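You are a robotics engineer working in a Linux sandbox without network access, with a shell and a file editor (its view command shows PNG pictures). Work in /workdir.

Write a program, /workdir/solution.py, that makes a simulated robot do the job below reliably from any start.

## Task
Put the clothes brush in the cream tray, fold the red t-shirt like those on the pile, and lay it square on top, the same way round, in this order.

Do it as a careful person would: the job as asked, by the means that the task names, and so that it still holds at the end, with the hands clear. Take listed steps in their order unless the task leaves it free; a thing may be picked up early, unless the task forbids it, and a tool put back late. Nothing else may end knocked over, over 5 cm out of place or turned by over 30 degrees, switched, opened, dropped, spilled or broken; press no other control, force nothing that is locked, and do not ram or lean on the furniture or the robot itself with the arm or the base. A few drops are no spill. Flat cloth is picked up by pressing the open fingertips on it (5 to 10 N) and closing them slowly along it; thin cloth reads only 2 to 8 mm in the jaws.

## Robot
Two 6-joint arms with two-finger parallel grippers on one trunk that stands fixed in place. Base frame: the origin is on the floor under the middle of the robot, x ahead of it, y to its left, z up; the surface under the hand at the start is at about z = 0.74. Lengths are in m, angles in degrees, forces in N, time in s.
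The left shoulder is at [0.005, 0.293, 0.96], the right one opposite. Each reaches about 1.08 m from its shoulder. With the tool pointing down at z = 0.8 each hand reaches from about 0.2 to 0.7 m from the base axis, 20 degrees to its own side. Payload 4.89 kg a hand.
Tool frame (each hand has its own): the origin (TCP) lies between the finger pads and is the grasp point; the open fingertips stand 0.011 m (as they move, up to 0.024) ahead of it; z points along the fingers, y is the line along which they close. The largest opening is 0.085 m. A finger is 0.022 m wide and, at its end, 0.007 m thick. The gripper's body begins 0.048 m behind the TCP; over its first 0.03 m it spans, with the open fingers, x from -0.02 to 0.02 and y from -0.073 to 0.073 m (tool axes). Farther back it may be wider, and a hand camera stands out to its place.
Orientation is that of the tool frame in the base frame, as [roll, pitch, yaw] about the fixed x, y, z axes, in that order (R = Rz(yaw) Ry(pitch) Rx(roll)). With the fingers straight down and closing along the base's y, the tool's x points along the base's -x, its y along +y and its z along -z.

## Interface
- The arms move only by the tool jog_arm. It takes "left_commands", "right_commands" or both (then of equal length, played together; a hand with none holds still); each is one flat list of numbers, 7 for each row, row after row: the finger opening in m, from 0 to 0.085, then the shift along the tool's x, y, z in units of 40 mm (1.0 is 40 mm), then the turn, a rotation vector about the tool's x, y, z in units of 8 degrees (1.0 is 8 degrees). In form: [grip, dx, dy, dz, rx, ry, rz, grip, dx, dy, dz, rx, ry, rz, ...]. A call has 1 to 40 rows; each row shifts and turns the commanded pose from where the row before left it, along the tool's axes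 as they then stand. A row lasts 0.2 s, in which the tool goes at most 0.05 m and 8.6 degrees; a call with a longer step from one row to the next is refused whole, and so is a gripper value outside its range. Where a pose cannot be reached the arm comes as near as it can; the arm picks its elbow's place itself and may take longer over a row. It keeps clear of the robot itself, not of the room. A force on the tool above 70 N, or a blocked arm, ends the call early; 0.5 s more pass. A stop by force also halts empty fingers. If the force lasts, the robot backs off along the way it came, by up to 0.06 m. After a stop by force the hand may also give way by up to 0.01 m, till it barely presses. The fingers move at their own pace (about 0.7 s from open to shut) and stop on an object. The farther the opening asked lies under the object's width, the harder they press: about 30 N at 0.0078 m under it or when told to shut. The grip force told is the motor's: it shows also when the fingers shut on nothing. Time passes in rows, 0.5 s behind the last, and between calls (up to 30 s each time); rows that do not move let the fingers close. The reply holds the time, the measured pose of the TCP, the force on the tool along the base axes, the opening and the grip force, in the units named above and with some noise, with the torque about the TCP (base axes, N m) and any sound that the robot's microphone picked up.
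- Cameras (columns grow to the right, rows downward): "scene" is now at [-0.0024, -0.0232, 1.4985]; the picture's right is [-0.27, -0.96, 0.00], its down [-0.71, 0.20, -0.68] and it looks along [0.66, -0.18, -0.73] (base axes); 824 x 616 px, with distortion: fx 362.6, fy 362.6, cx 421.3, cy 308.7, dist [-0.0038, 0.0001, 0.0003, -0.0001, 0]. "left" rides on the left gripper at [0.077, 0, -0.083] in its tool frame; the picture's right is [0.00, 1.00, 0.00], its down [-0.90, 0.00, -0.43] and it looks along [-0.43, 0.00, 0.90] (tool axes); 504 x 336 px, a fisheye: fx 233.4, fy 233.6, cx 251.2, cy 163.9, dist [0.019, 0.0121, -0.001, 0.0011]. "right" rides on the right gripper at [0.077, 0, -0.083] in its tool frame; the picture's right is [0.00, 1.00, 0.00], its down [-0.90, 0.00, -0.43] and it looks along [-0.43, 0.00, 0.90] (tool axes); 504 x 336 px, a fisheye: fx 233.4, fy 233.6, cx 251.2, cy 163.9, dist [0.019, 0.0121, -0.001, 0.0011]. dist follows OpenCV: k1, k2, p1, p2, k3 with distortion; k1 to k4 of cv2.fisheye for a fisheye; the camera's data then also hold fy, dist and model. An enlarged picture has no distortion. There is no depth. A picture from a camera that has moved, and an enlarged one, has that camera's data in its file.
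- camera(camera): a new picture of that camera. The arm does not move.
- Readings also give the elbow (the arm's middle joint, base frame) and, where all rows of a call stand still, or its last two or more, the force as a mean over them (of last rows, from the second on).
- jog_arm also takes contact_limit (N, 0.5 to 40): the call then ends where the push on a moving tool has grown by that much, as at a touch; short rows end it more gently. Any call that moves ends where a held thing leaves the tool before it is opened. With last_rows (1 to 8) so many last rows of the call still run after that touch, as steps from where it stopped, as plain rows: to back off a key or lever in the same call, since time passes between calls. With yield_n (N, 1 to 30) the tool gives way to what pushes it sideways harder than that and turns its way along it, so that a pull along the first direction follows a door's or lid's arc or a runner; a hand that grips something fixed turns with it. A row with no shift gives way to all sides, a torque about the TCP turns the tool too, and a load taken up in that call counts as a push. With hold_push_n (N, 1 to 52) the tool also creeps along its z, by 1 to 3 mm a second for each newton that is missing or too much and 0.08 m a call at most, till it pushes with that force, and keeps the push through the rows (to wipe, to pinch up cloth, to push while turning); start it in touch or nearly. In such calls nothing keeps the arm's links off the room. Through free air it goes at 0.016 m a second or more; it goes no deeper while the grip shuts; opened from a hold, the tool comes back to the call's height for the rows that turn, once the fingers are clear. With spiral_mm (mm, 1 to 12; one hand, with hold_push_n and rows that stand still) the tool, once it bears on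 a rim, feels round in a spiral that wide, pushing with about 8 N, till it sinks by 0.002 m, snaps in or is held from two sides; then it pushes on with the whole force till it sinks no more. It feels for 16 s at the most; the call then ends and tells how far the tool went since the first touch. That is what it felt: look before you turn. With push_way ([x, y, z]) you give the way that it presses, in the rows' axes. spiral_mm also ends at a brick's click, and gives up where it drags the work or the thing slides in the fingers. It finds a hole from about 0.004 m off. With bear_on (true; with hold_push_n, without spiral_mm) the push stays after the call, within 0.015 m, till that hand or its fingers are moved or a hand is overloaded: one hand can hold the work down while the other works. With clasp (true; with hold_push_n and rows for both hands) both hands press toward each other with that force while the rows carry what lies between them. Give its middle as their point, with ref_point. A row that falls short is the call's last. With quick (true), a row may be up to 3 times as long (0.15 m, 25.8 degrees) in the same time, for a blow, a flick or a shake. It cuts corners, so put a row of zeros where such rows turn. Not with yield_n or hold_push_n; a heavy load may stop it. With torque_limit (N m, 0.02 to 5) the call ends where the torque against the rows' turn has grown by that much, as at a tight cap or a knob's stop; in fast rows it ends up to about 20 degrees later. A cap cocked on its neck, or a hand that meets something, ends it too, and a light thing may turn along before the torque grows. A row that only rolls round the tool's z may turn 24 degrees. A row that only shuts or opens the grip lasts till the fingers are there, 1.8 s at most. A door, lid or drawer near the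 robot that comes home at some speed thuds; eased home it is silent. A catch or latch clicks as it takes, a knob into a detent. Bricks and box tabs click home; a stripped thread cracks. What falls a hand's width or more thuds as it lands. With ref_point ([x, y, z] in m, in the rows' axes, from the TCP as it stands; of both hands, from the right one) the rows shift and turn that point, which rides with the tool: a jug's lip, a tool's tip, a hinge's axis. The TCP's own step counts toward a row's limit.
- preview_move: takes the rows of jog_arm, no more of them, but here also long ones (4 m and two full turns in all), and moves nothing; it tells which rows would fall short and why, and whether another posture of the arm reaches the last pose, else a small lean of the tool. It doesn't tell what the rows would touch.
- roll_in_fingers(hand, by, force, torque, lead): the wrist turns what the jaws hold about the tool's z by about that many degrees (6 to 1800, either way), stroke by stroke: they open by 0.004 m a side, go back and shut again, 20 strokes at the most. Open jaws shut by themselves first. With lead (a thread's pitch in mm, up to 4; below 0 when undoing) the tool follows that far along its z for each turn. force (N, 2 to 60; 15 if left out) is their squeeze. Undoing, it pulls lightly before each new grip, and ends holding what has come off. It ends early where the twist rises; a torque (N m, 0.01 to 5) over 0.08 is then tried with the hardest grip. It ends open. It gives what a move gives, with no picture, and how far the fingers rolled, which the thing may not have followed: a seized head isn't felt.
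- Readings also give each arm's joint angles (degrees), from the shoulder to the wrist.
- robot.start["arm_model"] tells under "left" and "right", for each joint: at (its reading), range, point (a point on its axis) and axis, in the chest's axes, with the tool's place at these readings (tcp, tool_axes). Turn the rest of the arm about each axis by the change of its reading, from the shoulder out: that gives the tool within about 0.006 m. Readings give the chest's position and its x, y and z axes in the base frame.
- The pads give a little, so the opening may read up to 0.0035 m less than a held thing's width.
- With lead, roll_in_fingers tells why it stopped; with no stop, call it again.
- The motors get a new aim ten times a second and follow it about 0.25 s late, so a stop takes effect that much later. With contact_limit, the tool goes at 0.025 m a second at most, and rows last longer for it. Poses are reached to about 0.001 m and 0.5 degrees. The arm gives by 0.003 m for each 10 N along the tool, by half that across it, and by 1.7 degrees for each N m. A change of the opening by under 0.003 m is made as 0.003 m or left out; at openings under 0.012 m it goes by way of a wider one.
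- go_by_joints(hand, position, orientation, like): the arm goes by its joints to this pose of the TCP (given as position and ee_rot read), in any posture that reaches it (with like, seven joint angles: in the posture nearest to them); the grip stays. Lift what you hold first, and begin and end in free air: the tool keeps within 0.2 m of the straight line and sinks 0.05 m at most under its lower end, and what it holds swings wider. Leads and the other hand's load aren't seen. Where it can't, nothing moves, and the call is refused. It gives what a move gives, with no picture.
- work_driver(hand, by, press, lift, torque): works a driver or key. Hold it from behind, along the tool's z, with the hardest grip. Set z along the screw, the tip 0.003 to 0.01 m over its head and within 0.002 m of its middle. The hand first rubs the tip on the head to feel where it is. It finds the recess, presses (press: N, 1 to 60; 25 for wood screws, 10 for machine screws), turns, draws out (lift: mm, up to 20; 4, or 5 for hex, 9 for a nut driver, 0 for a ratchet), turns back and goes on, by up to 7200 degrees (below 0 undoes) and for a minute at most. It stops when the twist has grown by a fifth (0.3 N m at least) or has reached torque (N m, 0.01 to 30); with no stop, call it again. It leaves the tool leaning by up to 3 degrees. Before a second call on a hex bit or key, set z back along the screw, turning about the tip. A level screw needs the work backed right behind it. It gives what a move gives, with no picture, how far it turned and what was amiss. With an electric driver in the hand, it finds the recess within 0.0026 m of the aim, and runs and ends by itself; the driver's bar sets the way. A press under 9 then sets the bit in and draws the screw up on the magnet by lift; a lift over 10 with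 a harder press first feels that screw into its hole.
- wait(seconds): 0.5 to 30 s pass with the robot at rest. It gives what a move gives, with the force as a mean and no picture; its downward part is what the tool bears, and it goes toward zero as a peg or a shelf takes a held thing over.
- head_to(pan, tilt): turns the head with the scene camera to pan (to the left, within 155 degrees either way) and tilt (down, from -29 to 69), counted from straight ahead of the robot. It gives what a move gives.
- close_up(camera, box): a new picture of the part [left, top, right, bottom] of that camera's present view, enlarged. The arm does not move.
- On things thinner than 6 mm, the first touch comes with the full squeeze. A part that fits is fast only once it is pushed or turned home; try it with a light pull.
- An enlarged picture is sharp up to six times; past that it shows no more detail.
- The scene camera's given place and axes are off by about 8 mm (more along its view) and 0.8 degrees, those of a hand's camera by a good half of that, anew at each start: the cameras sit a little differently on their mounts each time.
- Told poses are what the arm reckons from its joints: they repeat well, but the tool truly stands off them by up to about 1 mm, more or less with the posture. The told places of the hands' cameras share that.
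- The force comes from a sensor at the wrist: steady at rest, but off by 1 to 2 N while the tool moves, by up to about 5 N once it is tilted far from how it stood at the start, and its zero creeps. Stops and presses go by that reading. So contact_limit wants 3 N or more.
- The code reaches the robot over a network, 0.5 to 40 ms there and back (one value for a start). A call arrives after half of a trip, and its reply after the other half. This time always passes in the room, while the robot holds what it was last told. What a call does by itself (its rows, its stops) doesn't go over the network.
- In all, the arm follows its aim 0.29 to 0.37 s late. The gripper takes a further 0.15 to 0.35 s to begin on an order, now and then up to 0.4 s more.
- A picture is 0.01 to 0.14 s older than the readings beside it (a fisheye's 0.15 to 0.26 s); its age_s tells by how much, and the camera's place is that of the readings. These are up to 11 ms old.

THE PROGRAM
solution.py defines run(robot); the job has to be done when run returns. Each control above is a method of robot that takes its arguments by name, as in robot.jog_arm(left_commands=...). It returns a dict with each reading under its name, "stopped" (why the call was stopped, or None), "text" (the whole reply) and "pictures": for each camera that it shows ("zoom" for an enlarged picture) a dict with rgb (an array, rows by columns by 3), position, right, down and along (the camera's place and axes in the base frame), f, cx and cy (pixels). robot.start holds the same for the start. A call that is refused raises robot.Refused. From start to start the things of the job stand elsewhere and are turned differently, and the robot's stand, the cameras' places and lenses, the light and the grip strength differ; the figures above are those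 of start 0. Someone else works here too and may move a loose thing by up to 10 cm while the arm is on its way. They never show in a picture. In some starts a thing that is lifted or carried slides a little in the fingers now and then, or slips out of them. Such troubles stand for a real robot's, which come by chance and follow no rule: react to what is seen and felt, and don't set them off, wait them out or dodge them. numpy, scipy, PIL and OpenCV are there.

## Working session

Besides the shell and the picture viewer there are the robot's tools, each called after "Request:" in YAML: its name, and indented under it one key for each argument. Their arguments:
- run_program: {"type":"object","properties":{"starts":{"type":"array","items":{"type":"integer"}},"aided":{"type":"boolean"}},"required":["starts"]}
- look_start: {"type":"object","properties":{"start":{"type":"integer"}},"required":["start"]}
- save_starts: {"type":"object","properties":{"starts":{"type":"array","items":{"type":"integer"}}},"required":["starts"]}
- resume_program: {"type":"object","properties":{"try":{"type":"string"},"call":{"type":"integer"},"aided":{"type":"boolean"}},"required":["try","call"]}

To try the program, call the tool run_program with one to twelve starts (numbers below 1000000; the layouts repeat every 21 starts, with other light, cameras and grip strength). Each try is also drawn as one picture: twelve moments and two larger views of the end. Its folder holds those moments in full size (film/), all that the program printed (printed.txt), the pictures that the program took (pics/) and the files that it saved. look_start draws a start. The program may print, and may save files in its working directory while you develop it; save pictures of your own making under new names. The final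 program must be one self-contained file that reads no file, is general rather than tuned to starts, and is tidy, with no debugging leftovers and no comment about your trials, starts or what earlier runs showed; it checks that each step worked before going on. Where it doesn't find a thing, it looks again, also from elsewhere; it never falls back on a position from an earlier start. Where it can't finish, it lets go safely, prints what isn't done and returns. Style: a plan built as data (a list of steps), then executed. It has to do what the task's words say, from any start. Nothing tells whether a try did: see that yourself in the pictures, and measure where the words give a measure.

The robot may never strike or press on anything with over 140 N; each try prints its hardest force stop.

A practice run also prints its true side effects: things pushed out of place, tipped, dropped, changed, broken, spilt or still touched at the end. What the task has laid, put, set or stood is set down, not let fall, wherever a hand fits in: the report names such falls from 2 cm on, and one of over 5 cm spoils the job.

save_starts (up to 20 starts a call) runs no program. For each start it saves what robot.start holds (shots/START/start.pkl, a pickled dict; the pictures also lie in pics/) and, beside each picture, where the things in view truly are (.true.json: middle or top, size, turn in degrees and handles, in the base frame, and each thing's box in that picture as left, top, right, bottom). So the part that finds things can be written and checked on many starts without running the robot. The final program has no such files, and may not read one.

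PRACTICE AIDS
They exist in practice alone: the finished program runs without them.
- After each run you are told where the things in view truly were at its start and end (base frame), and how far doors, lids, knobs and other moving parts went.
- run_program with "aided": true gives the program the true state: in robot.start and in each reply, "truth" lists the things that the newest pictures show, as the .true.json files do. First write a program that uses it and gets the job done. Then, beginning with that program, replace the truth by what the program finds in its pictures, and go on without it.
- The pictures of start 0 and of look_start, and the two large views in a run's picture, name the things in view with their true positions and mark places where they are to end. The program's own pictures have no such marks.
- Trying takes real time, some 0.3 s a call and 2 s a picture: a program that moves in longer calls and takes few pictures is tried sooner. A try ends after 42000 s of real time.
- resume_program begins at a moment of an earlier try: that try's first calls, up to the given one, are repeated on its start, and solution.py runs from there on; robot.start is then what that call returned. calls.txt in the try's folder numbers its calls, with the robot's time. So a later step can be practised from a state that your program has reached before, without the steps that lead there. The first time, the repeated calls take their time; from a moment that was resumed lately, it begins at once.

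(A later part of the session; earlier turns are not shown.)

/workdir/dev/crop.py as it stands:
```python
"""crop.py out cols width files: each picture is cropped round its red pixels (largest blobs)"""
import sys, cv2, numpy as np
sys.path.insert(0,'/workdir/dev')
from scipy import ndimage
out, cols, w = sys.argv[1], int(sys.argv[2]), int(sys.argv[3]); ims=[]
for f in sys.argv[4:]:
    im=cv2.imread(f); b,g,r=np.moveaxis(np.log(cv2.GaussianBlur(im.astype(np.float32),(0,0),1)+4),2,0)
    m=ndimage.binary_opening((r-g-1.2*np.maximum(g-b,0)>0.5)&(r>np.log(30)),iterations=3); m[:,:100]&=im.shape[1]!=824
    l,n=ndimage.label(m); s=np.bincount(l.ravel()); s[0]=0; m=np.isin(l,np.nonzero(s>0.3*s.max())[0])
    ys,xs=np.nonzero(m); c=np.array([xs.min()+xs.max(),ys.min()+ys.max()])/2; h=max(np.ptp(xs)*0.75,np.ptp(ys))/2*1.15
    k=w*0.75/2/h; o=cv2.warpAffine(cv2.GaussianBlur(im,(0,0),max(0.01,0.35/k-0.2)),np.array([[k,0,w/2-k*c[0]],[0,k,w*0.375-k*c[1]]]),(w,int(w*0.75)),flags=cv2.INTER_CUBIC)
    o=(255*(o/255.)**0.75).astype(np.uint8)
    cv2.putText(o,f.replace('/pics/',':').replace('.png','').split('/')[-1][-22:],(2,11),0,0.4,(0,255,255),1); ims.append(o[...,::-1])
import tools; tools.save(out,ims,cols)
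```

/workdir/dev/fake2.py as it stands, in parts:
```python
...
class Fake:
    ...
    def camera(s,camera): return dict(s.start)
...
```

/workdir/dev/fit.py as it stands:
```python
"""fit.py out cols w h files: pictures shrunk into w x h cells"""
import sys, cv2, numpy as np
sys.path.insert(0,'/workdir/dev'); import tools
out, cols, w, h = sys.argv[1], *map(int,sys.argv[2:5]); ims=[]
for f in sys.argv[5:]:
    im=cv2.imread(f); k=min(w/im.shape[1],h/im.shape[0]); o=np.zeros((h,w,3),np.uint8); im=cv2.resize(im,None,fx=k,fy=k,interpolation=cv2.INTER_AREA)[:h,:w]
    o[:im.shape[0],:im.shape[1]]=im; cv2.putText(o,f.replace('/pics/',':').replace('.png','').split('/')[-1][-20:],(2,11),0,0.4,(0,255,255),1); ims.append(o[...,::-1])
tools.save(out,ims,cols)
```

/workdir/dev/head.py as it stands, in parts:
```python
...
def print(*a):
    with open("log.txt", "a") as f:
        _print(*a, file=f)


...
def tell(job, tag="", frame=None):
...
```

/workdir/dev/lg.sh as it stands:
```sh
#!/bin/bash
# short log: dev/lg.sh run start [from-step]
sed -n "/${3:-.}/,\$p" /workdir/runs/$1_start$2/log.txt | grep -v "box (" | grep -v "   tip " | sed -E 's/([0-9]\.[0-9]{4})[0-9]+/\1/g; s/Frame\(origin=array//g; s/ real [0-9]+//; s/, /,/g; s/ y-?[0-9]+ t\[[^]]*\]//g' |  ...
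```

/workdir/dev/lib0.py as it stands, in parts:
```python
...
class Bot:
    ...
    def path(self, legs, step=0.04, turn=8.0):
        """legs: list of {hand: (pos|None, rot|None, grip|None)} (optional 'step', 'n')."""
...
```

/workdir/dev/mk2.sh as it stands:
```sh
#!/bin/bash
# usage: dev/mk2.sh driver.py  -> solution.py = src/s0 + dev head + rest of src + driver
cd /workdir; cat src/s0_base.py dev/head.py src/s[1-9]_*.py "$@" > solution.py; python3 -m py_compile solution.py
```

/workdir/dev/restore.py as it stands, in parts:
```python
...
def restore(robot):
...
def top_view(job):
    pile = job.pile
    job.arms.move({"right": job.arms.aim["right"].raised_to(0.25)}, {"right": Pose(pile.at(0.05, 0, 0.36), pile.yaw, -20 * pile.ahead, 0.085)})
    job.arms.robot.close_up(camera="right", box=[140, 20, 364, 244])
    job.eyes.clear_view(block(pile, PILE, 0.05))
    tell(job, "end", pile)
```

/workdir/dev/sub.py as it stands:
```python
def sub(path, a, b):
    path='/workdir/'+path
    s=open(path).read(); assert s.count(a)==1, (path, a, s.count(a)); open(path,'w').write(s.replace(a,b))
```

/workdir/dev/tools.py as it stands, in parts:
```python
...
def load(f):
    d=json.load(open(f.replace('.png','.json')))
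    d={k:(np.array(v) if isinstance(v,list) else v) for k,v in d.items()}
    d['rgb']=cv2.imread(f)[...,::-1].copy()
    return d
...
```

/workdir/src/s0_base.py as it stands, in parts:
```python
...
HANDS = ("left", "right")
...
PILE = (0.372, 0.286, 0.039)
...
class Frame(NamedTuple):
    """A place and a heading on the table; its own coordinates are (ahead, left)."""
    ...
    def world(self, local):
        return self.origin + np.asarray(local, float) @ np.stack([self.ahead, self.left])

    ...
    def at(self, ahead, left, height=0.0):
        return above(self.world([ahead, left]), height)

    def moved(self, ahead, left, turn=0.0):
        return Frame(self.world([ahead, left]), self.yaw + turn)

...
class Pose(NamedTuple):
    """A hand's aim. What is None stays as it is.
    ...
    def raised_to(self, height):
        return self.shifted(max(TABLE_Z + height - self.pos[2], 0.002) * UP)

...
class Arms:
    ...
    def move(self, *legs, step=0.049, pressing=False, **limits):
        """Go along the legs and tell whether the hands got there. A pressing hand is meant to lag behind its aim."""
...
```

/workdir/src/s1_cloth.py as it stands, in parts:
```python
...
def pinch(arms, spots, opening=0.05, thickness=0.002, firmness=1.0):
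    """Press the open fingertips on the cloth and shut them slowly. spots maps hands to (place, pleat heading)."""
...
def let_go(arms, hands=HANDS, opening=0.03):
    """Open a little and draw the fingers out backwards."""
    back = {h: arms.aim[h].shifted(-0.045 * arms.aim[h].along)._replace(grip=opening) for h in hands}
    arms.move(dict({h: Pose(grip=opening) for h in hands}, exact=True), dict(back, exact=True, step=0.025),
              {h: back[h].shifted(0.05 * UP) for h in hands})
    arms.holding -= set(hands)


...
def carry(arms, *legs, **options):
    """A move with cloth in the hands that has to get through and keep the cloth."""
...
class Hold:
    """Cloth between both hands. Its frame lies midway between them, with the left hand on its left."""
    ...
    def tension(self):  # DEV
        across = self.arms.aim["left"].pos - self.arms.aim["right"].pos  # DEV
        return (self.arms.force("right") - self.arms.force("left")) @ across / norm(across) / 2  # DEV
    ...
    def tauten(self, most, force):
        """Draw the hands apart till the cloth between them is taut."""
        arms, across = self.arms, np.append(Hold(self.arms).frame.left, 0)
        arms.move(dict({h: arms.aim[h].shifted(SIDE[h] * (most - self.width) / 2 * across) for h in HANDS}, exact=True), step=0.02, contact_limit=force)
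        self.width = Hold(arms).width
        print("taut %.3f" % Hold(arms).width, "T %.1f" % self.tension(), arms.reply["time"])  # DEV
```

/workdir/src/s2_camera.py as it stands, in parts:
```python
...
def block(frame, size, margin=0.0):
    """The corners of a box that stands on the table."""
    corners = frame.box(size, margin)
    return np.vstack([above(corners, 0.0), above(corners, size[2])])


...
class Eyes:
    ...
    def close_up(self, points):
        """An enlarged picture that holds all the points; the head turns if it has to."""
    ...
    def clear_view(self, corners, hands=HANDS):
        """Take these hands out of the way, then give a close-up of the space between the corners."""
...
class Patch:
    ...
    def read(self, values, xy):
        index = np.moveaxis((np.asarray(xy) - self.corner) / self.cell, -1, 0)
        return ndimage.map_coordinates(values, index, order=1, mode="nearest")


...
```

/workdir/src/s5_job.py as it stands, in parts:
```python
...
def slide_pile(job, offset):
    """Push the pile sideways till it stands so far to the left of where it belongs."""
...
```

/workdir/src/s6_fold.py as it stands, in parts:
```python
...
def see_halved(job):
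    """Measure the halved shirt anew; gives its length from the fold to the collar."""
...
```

View /tmp/m.png

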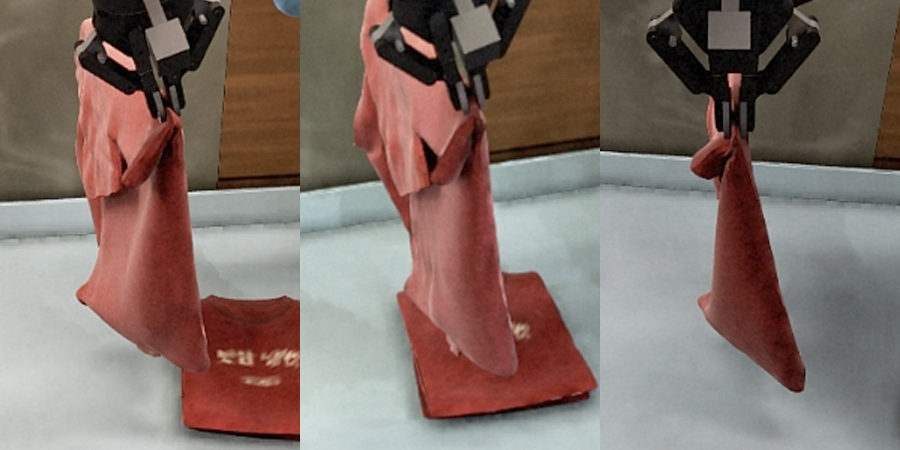

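```bash
cd /workdir && cat dev/restore.py dev/lay.py dev/e18.py | cut -c1-260; grep -n "17[0-9]\.[0-9] s" runs/025_start5/calls.txt; grep mount runs/025_start{5,13,4,3,6,8}/log.txt; python3 - <<'EOF'
import json,numpy as np
Ls=json.load(open('/workdir/dev/layouts.json'))
for k,L in Ls.items():
    a=np.radians(L['a']); ah=np.array([np.cos(a),np.sin(a)]); le=np.array([-ah[1],ah[0]])
    p=np.array(L['pile']); t=np.array(L['tray'][:2])
    print(k,'yaw %.0f d %.2f'%(L['a'],L['d']),'pile u %.2f'%(p@ah-L['d']),'pyaw %.0f'%(L['pile_yaw']-L['a']),'right room %.2f'%(p@le-(L['v0']-1.5)-0.143),'gap %.2f'%((t-p)@le-0.193),'pile',p.round(2),'tray',t.round(2))
EOF
```

```text
MOUNTS = {2: [0.0017, 0.009, 0.0057, -0.0009, 0.0012, -0.0117], 1: [-0.0004, 0.0045, 0.001, -0.0032, -0.0022, 0.0005],
          19: [0.008, 0.0021, -0.0016, 0.0005, 0.0068, -0.0192], 8: [0.0016, -0.0116, 0.0125, -0.0028, -0.0011, 0.0041]}


def restore(robot):
    job = Job(robot)
    T = robot.camera(camera="scene")
    tray = truth(T, "cream tray")
    k = min(LAYOUTS, key=lambda k: norm(np.array(LAYOUTS[k]["tray"][:2]) - tray["centre"][:2]))
    L = LAYOUTS[k]
    job.layout = int(k)
    job.eyes.mount = np.array(MOUNTS[int(k)])
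    job.see_table(job.eyes.look())
    job.tray = Frame(np.array(tray["centre"][:2]), tray["yaw"] + 90)
    job.pile = job.pile_home = Frame(np.array(L["pile"]), L["pile_yaw"])
    for t in T["truth"]:
        if t["name"] == "folded red t-shirt" and t["centre"][2] > 0.76:
            job.pile = Frame(np.array(t["centre"][:2]), t["yaw"] + 90)
    job.arms.holding = {h for h in HANDS if job.arms.aim[h].grip == 0 and has_cloth(job.arms, h)}
    print("restored", k, job.table, job.pile, job.arms.holding)
    return job


def top_view(job):
    pile = job.pile
    job.arms.move({"right": job.arms.aim["right"].raised_to(0.25)}, {"right": Pose(pile.at(0.05, 0, 0.36), pile.yaw, -20 * pile.ahead, 0.085)})
    job.arms.robot.close_up(camera="right", box=[140, 20, 364, 244])
    job.eyes.clear_view(block(pile, PILE, 0.05))
    tell(job, "end", pile)


LAYOUTS = {'0': {'tray': [0.581, 0.167, 0.751], 'pile': [0.7424278364746343, -0.7118083512077559], 'pile_yaw': 6.5}, '1': {'tray': [0.69, 0.476, 0.751], 'pile': [0.7644049963548057, -0.3993639252592954], 'pile_yaw': -0.5}, '2': {'tray': [0.577, 0.545, 0.751], 


def run(robot):
    job = restore(robot)
    arms, eyes = job.arms, job.eyes
    flat = Frame(np.array([0.483, 0.088]), -2.93)
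    site = Frame(np.array([0.44, 0.105]), 6.6)
    pinch(arms, {h: (flat.world([0.31, SIDE[h] * (w - 0.022)]), flat.yaw + 90) for h, w in zip(HANDS, (0.242, 0.222))}, firmness=3)
    hold = Hold(arms)
    hold.width += 0.02
    carry(arms, hold.at(hold.frame, 0, 0.1))
    hold.tauten(0.52)
    carry(arms, *(hold.at(site, *stop) for stop in [(0.46, 0.44, 0), (0.28, 0.28, 10), (0.12, 0.14, 25), (0.02, 0.035, 38)]), step=0.035)
    tell(job, "half T %.1f" % hold.tension(), site)
    hold.width -= 0.012
    carry(arms, hold.at(site, 0.02, 0.035, 38))
    let_go(arms)
    job.shirt = site
    length = see_halved(job)
    tell(job, "halved", job.shirt)
    stations = {"left": 0.025, "right": 0.275}
    pinch(arms, {h: (job.shirt.world([stations[h], PILE[1] / 2]), job.shirt.yaw) for h in HANDS}, thickness=0.004, firmness=3)
    hold = Hold(arms)
    carry(arms, hold.at(hold.frame, 0, 0.1))
    hold.tauten(0.3)
    carry(arms, *(hold.at(hold.frame, *stop) for stop in [(-0.09, 0.3), (-0.2, 0.5), (-0.22, 0.57)]), step=0.04)
    site = job.pile.moved(np.mean(list(stations.values())) - length / 2, 0, 90)

    def way(stops, step=0.03):
        carry(arms, *(hold.at(site, ahead, PILE[2] + height, lean) for ahead, height, lean in stops), step=step)

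    def shot(tag):
        robot.close_up(camera="left", box=[0, 0, 360, 336])
        tell(job, tag + " T %.1f" % hold.tension(), job.pile)

    T = TUCKING_WAY
    eyes.close_up(block(Hold(arms).frame, (0.2, 0.4, 0.55)))
    way(T[:3] + [(-0.16, 0.26, -30), (-0.16, 0.15, -30), (-0.05, 0.16, -30)] + T[5:])
    shot("deep")
    way([(0.05, 0.17, -30), (-0.05, 0.26, -30), (-0.14, 0.3, -30)] + T[3:])
    shot("relift")
    way([(0.05, 0.17, -30), (-0.05, 0.28, -30), (-0.03, 0.45, -20), (0.05, 0.53, 0), T[0]], 0.045)
    eyes.close_up(block(Hold(arms).frame, (0.2, 0.4, 0.55)))
    way(T[1:])
    shot("again")
    hold.width -= 0.01
    way(T[-1:])
    let_go(arms, opening=0.025)
    top_view(job)
97:97 171.3 s jog_arm
98:98 171.3 s close_up
99:99 171.4 s camera
100:100 173.2 s jog_arm
101:101 173.2 s close_up
102:102 178.2 s jog_arm
103:103 179.6 s jog_arm
runs/025_start5/log.txt:mount [0.0029, -0.0079, -0.0032, -0.0034, -0.005, 0.0157] 4 1.8
runs/025_start13/log.txt:mount [0.0035, 0.0027, 0.0018, 0.0093, -0.0063, 0.01] 4 1.9
runs/025_start4/log.txt:mount [-0.0146, -0.0078, 0.0075, -0.0006, 0.0016, -0.0084] 4 1.6
runs/025_start3/log.txt:mount [-0.0046, 0.0052, -0.0132, 0.004, 0.0007, -0.004] 4 1.4
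runs/025_start6/log.txt:mount [-0.0069, -0.0028, 0.0115, -0.0039, 0.0055, -0.01] 4 1.4
runs/025_start8/log.txt:mount [0.0021, -0.011, 0.0119, -0.0034, -0.0007, 0.0039] 4 1.3
0 yaw 3 d 0.41 pile u 0.30 pyaw 4 right room 0.24 gap 0.69 pile [ 0.74 -0.71] tray [0.58 0.17]
1 yaw -2 d 0.50 pile u 0.28 pyaw 2 right room 0.26 gap 0.68 pile [ 0.76 -0.4 ] tray [0.69 0.48]
2 yaw -6 d 0.34 pile u 0.35 pyaw 1 right room 0.24 gap 0.69 pile [ 0.66 -0.35] tray [0.58 0.55]
3 yaw -2 d 0.41 pile u 0.26 pyaw -5 right room 0.36 gap 0.57 pile [ 0.65 -0.5 ] tray [0.58 0.26]
4 yaw 5 d 0.49 pile u 0.29 pyaw -6 right room 0.22 gap 0.71 pile [ 0.83 -0.56] tray [0.62 0.33]
5 yaw -1 d 0.36 pile u 0.28 pyaw -10 right room 0.22 gap 0.71 pile [ 0.64 -0.34] tray [0.55 0.56]
6 yaw -5 d 0.56 pile u 0.21 pyaw -2 right room 0.36 gap 0.58 pile [ 0.73 -0.4 ] tray [0.75 0.37]
7 yaw -42 d 0.55 pile u 0.22 pyaw -3 right room 0.27 gap 0.66 pile [ 0.3  -0.81] tray [ 0.83 -0.14]
8 yaw 5 d 0.40 pile u 0.26 pyaw -1 right room 0.29 gap 0.64 pile [ 0.7  -0.44] tray [0.55 0.39]
9 yaw 1 d 0.45 pile u 0.31 pyaw -18 right room 0.21 gap 0.72 pile [ 0.76 -0.5 ] tray [0.62 0.42]
10 yaw 1 d 0.50 pile u 0.33 pyaw -10 right room 0.28 gap 0.65 pile [ 0.84 -0.43] tray [0.68 0.41]
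11 yaw 8 d 0.54 pile u 0.31 pyaw 16 right room 0.25 gap 0.69 pile [ 0.91 -0.38] tray [0.64 0.47]
12 yaw 3 d 0.33 pile u 0.25 pyaw 17 right room 0.38 gap 0.56 pile [ 0.58 -0.1 ] tray [0.47 0.65]
13 yaw -0 d 0.46 pile u 0.31 pyaw -15 right room 0.30 gap 0.63 pile [ 0.77 -0.47] tray [0.65 0.35]
14 yaw 0 d 0.26 pile u 0.37 pyaw -14 right room 0.37 gap 0.56 pile [ 0.64 -0.4 ] tray [0.45 0.35]
15 yaw 5 d 0.38 pile u 0.35 pyaw 1 right room 0.31 gap 0.62 pile [ 0.76 -0.38] tray [0.51 0.42]
16 yaw 6 d 0.45 pile u 0.29 pyaw -4 right room 0.34 gap 0.59 pile [ 0.79 -0.46] tray [0.59 0.31]
17 yaw 8 d 0.50 pile u 0.25 pyaw -4 right room 0.33 gap 0.60 pile [ 0.78 -0.2 ] tray [0.61 0.58]
18 yaw -5 d 0.49 pile u 0.27 pyaw 14 right room 0.20 gap 0.74 pile [ 0.73 -0.45] tray [0.73 0.48]
19 yaw -4 d 0.31 pile u 0.32 pyaw 1 right room 0.27 gap 0.66 pile [ 0.61 -0.45] tray [0.5  0.41]
```

```bash
cd /workdir && python3 - <<'EOF'
import sys; sys.path.insert(0,'/workdir/dev')
from sub import sub
sub('dev/restore.py',"MOUNTS = {","MOUNTS = {5: [0.0029, -0.0079, -0.0032, -0.0034, -0.005, 0.0157], 13: [0.0035, 0.0027, 0.0018, 0.0093, -0.0063, 0.01], 4: [-0.0146, -0.0078, 0.0075, -0.0006, 0.0016, -0.0084],\n          ")
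s=open('/workdir/dev/restore.py').read()
s=s[:s.index('def top_view')]+'''def top_view(job):
    pile = job.pile
    job.arms.move({"right": job.arms.aim["right"].raised_to(0.25)})
    for left in (0.04, -0.04):
        job.arms.move({"right": Pose(pile.at(0.02, left, 0.3), pile.yaw, -10 * pile.ahead, 0.085)})
        job.arms.robot.close_up(camera="right", box=[132, 10, 372, 250])
    job.eyes.clear_view(block(pile, PILE, 0.05))
    print("true pile", pile, "mine")
    tell(job, "end", pile)
'''
open('/workdir/dev/restore.py','w').write(s)
EOF
cat > dev/e20.py <<'EOF'


def run(robot):
    job = restore(robot)
    arms, eyes = job.arms, job.eyes
    job.shirt = Frame(np.array([0.422, 0.134]), 6.9)
    length = see_halved(job)
    slide_pile(job, 0.08)
    for t in robot.camera(camera="scene")["truth"]:
        if t["name"] == "folded red t-shirt" and t["centre"][2] > 0.76:
            print("mine", job.pile)
            job.pile = Frame(np.array(t["centre"][:2]), t["yaw"] + 90)
    print("true pile", job.pile, "mine")
    stations = {"left": 0.025, "right": 0.28}
    pinch(arms, {h: (job.shirt.world([stations[h], 0.15]), job.shirt.yaw) for h in HANDS}, thickness=0.004, firmness=3)
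    hold = Hold(arms)
    carry(arms, hold.at(hold.frame, 0, 0.1))
    hold.tauten(hold.width + 0.03, 5)
    carry(arms, *(hold.at(hold.frame, *stop) for stop in [(-0.09, 0.3), (-0.15, 0.5), (-0.15, 0.57)]), step=0.04)
    site = job.pile.moved(np.mean(list(stations.values())) - length / 2, 0, 90)
    tell(job, "side hold T %.1f" % hold.tension(), job.pile)

    def way(stops, step=0.03):
        arms.move(*(hold.at(site, ahead, PILE[2] + height, lean) for ahead, height, lean in stops), step=step)

    def shot(tag):
        eyes.close_up(block(job.pile, (0.372, 0.286, 0.1), 0.08))
        tell(job, tag + " T %.1f" % hold.tension(), job.pile)

    arc = [(-0.13, 0.275, -30), (0.0, 0.17, -35), (0.09, 0.08, -45), (0.15, 0.036, -50)]
    low = [(-0.1, 0.18, -30), (0.02, 0.10, -35), (0.08, 0.055, -45), (0.15, 0.036, -50)]
    flat = [(0.36, 0.52, 0), (0.2, 0.33, -10), (0.0, 0.16, -30), (-0.14, 0.16, -30), (-0.24, 0.30, -30)]
    drag = [(0.3, 0.52, 0), (0.1, 0.33, -20), (-0.24, 0.30, -30)]
    ways = {"C": (drag, arc), "D": (drag + [(-0.24, 0.17, -30)], low), "E": (flat, low), "B": (flat, arc)}
    for name, (out, back) in ways.items():
        way(out, 0.04)
        shot(name + " turn")
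        way(back)
        robot.close_up(camera="left", box=[0, 0, 360, 336])
        shot(name)
        if name != "B":
            way([(0.05, 0.17, -30), (-0.05, 0.28, -30), (-0.03, 0.45, -20), (0.05, 0.53, 0)], 0.045)
    hold.width -= 0.01
    way(back[-1:])
    let_go(arms, opening=0.025)
    top_view(job)
EOF
sh dev/mk2.sh dev/restore.py dev/lay.py dev/e20.py
```

```text
(no output)
```

Request:
resume_program:
  try: "025_start5"
  call: 99
  aided: true

```text
start 5: the program ran to its end; ended at 267 s after 60 calls; force stops 0; side effects: staff pile was pushed out of place; picture: runs/026_start5/film.png
truly, at the start (base frame, m): clothes brush middle [0.608, -0.27, 0.794], turned -90.0 degrees; staff tray top [0.552, 0.564, 0.744], turned -91.0 degrees; red t-shirt middle [0.681, 0.138, 0.781], its own corners (two of the hem, then the upper outer ends) [[0.538, 0.15, 0.742], [0.677, 0.156, 0.741], [0.614, 0.044, 0.743], [0.595, 0.2, 0.741]], the middle of its top edge [0.819, 0.161, 0.749], 13% lying open; cream tray middle [0.552, 0.564, 0.751], turned -91.0 degrees; folded red t-shirt middle [0.635, -0.343, 0.769], turned -101.0 degrees; folded red t-shirt middle [0.649, -0.353, 0.749], turned -104.0 degrees
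truly, at the end (base frame, m): clothes brush middle [0.553, 0.566, 0.759], turned -90.0 degrees; staff tray top [0.552, 0.564, 0.744], turned -91.0 degrees; red t-shirt middle [0.617, -0.262, 0.789], its own corners (two of the hem, then the upper outer ends) [[0.758, -0.169, 0.785], [0.66, -0.287, 0.785], [0.691, -0.236, 0.78], [0.689, -0.297, 0.785]], the middle of its top edge [0.819, -0.284, 0.781], 33% lying open; folded red t-shirt middle [0.649, -0.251, 0.769], turned -98.0 degrees; folded red t-shirt middle [0.664, -0.263, 0.749], turned -101.0 degrees
```

```bash
cd /workdir; cat > dev/keep.sh <<'EOF'
#!/bin/bash
# keep.sh run : copy pictures and logs to data/
for d in /workdir/runs/$1_start*; do s=${d##*start}; mkdir -p /workdir/data/$1/$s; cp -r $d/pics $d/calls.txt /workdir/data/$1/$s/; cp $d/log.txt $d/printed.txt /workdir/data/$1/$s/ 2>/dev/null; done
EOF
sh dev/keep.sh 026; sh dev/lg.sh 026 5 "true pile" | sed -E 's/\| l .*//'; ls runs/026_start5/pics/*zoom.png | xargs -n1 basename | tr '\n' ' '
```

```text
true pile ([ 0.649,-0.25 ]),yaw=-8.0) mine
pinch {'left': (7,10,'z 0.0020',8.5,0.0044,24.9),'right': (17,20,'z 0.0020',5.3,0.0071,8.2)} 192.9
taut 0.264 T 4.6 196.0
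side hold T 1.6 t 199.6 
     truth [[-0.013,0.458,0.522],[-0.049,0.48,0.133],[-0.036,0.406,0.065],[-0.066,0.45,0.384],[0.066,0.467,0.416]] 0.09 1.317 [[0.085,0.487],[-0.277,0.405],[-0.239,0.308],[0.077,0.445]]
C turn T 0.6 t 204.7 
     truth [[0.099,-0.251,0.286],[0.057,-0.068,0.059],[0.038,0.014,0.043],[0.043,-0.224,0.149],[0.167,-0.263,0.179]] 0.24 1.078 [[0.019,0.032],[-0.198,-0.101],[-0.171,-0.276],[0.174,-0.292]]
C T 0.2 t 209.3 
     truth [[0.096,0.101,0.045],[0.052,-0.029,0.048],[0.038,0.015,0.04],[0.041,-0.038,0.049],[0.174,-0.009,0.041]] 0.33 0.817 [[-0.183,0.14],[-0.206,-0.154],[0.154,-0.159],[0.154,0.147]]
D turn T 0.9 t 219.9 
     truth [[0.101,-0.253,0.152],[0.051,-0.016,0.059],[0.042,0.043,0.041],[0.042,-0.231,0.016],[0.172,-0.265,0.048]] 0.28 0.949 [[0.023,0.062],[-0.203,-0.075],[-0.169,-0.283],[0.175,-0.292]]
D T 1.0 t 224.0 
     truth [[0.098,0.1,0.045],[0.047,0.004,0.045],[0.042,0.044,0.04],[0.043,-0.038,0.05],[0.175,-0.01,0.041]] 0.32 0.821 [[-0.186,0.14],[-0.204,-0.138],[0.157,-0.149],[0.155,0.147]]
E turn T 0.5 t 235.9 
     truth [[0.099,-0.251,0.278],[0.032,-0.033,0.05],[0.041,0.016,0.041],[0.042,-0.224,0.141],[0.16,-0.269,0.169]] 0.25 1.078 [[0.021,0.032],[-0.206,-0.1],[-0.172,-0.275],[0.177,-0.283]]
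E T 0.5 t 240.5 
     truth [[0.098,0.099,0.044],[0.032,-0.028,0.044],[0.041,0.017,0.04],[0.044,-0.041,0.048],[0.173,-0.013,0.041]] 0.33 0.817 [[-0.184,0.14],[-0.204,-0.156],[0.156,-0.16],[0.155,0.146]]
B turn T 0.5 t 251.7 
     truth [[0.098,-0.248,0.278],[0.016,-0.035,0.045],[0.04,0.02,0.04],[0.043,-0.223,0.14],[0.152,-0.269,0.166]] 0.25 1.075 [[0.018,0.035],[-0.207,-0.099],[-0.171,-0.276],[0.176,-0.275]]
B T 0.5 t 256.5 
     truth [[0.099,0.096,0.044],[0.016,-0.035,0.044],[0.04,0.02,0.04],[0.046,-0.041,0.045],[0.173,-0.013,0.041]] 0.33 0.815 [[-0.185,0.14],[-0.211,-0.155],[0.155,-0.16],[0.154,0.147]]
true pile ([ 0.649,-0.25 ]),yaw=-8.0) mine
end t 267.2 
     truth [[0.097,0.095,0.045],[0.016,-0.035,0.045],[0.04,0.02,0.04],[0.046,-0.041,0.045],[0.173,-0.01,0.041]] 0.33 0.812 [[-0.178,0.137],[-0.211,-0.155],[0.155,-0.161],[0.15,0.149]]
127_zoom.png 130_zoom.png 135_zoom.png 146_zoom.png 149_zoom.png 150_zoom.png 154_zoom.png 157_zoom.png 158_zoom.png 162_zoom.png 166_zoom.png 167_zoom.png 171_zoom.png 174_zoom.png 175_zoom.png 181_zoom.png 183_zoom.png 185_zoom.png 
```

```bash
cd /workdir; cd runs/026_start5/pics && python3 /workdir/dev/crop.py /tmp/m.png 4 380 {146,154,162,171}_zoom.png {150,158,167,175}_zoom.png {149,174,181,185}_zoom.png
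```

```text
(no output)
```

View /tmp/m.png

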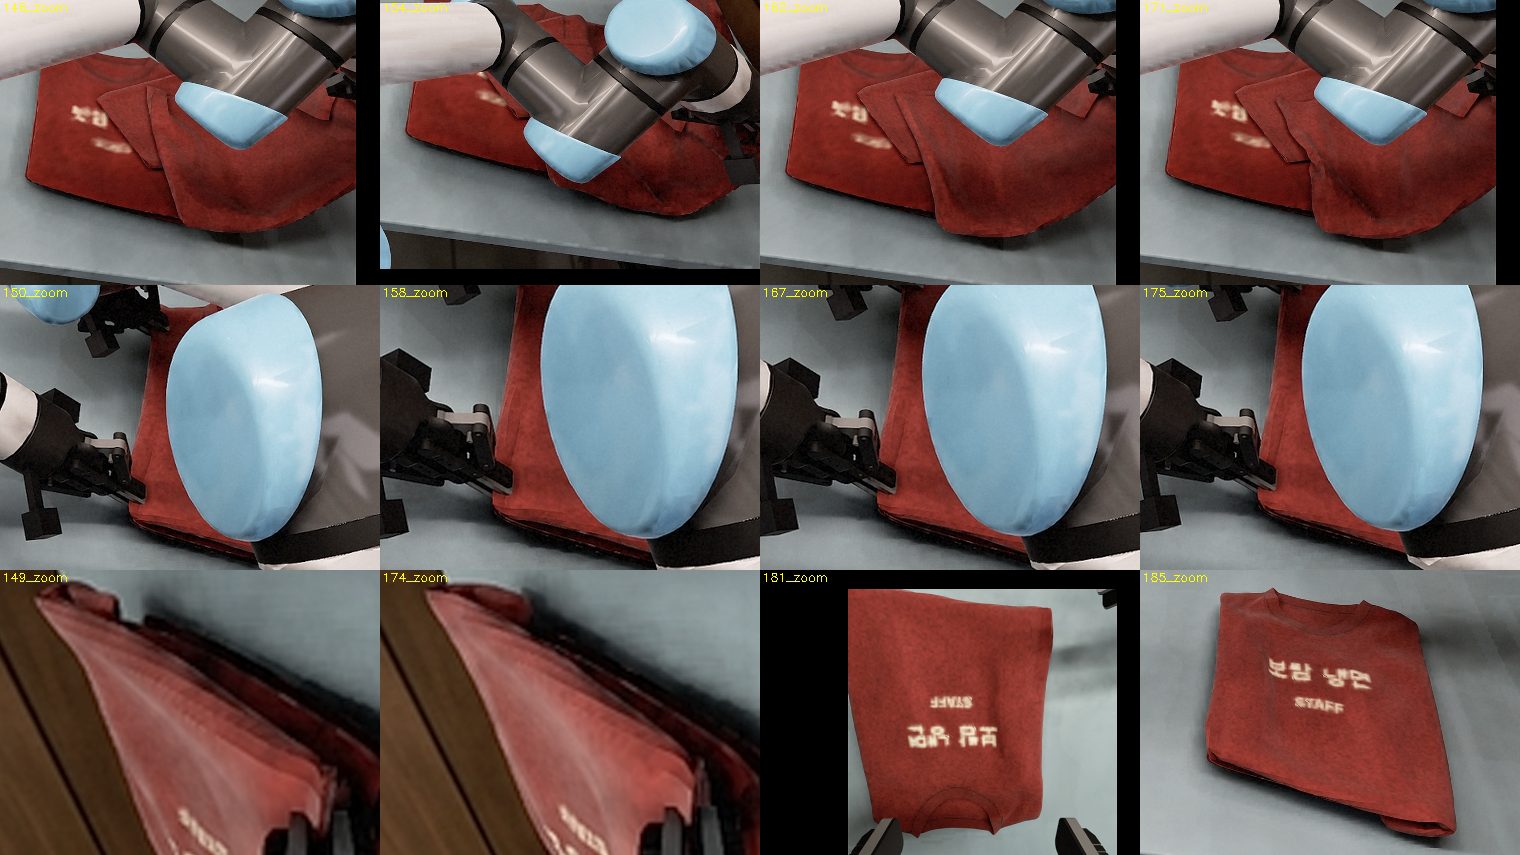

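```bash
cd /workdir && ls data/021/0/pics/*zoom.png | tail -12 | xargs -n1 basename | tr '\n' ' '; grep -n "push\|halved\|side hold" data/021/0/log.txt | cut -c1-80; python3 dev/fit.py /tmp/m.png 4 380 280 runs/025_start4/pics/{141,150}_zoom.png $(ls data/021/0/pics/*zoom.png | tail -11 | head -6)
```

```text
224_zoom.png 238_zoom.png 248_zoom.png 251_zoom.png 256_zoom.png 257_zoom.png 271_zoom.png 273_zoom.png 276_zoom.png 280_zoom.png 284_zoom.png 287_zoom.png 98:halved t 312.6 real 1914 | l [0.474, 0.269, 1.019] y-20 t[-0.0, -0.0] F[0.3, 
106:push right 0.389 -85.5 10.0 cost 21
112:side hold w 0.265 T -0.2 t 346.0 real 2147 | l [0.534, -0.119, 1.33] y-2 t[8
122:== push_pile_back 362.7
124:push right -0.384 93.0 30.0 cost 4
127:push right 0.063 -177.5 30.0 cost 4
129:push right -0.034 -88.0 30.0 cost 1
131:push right -0.019 -88.5 30.0 cost 1
```

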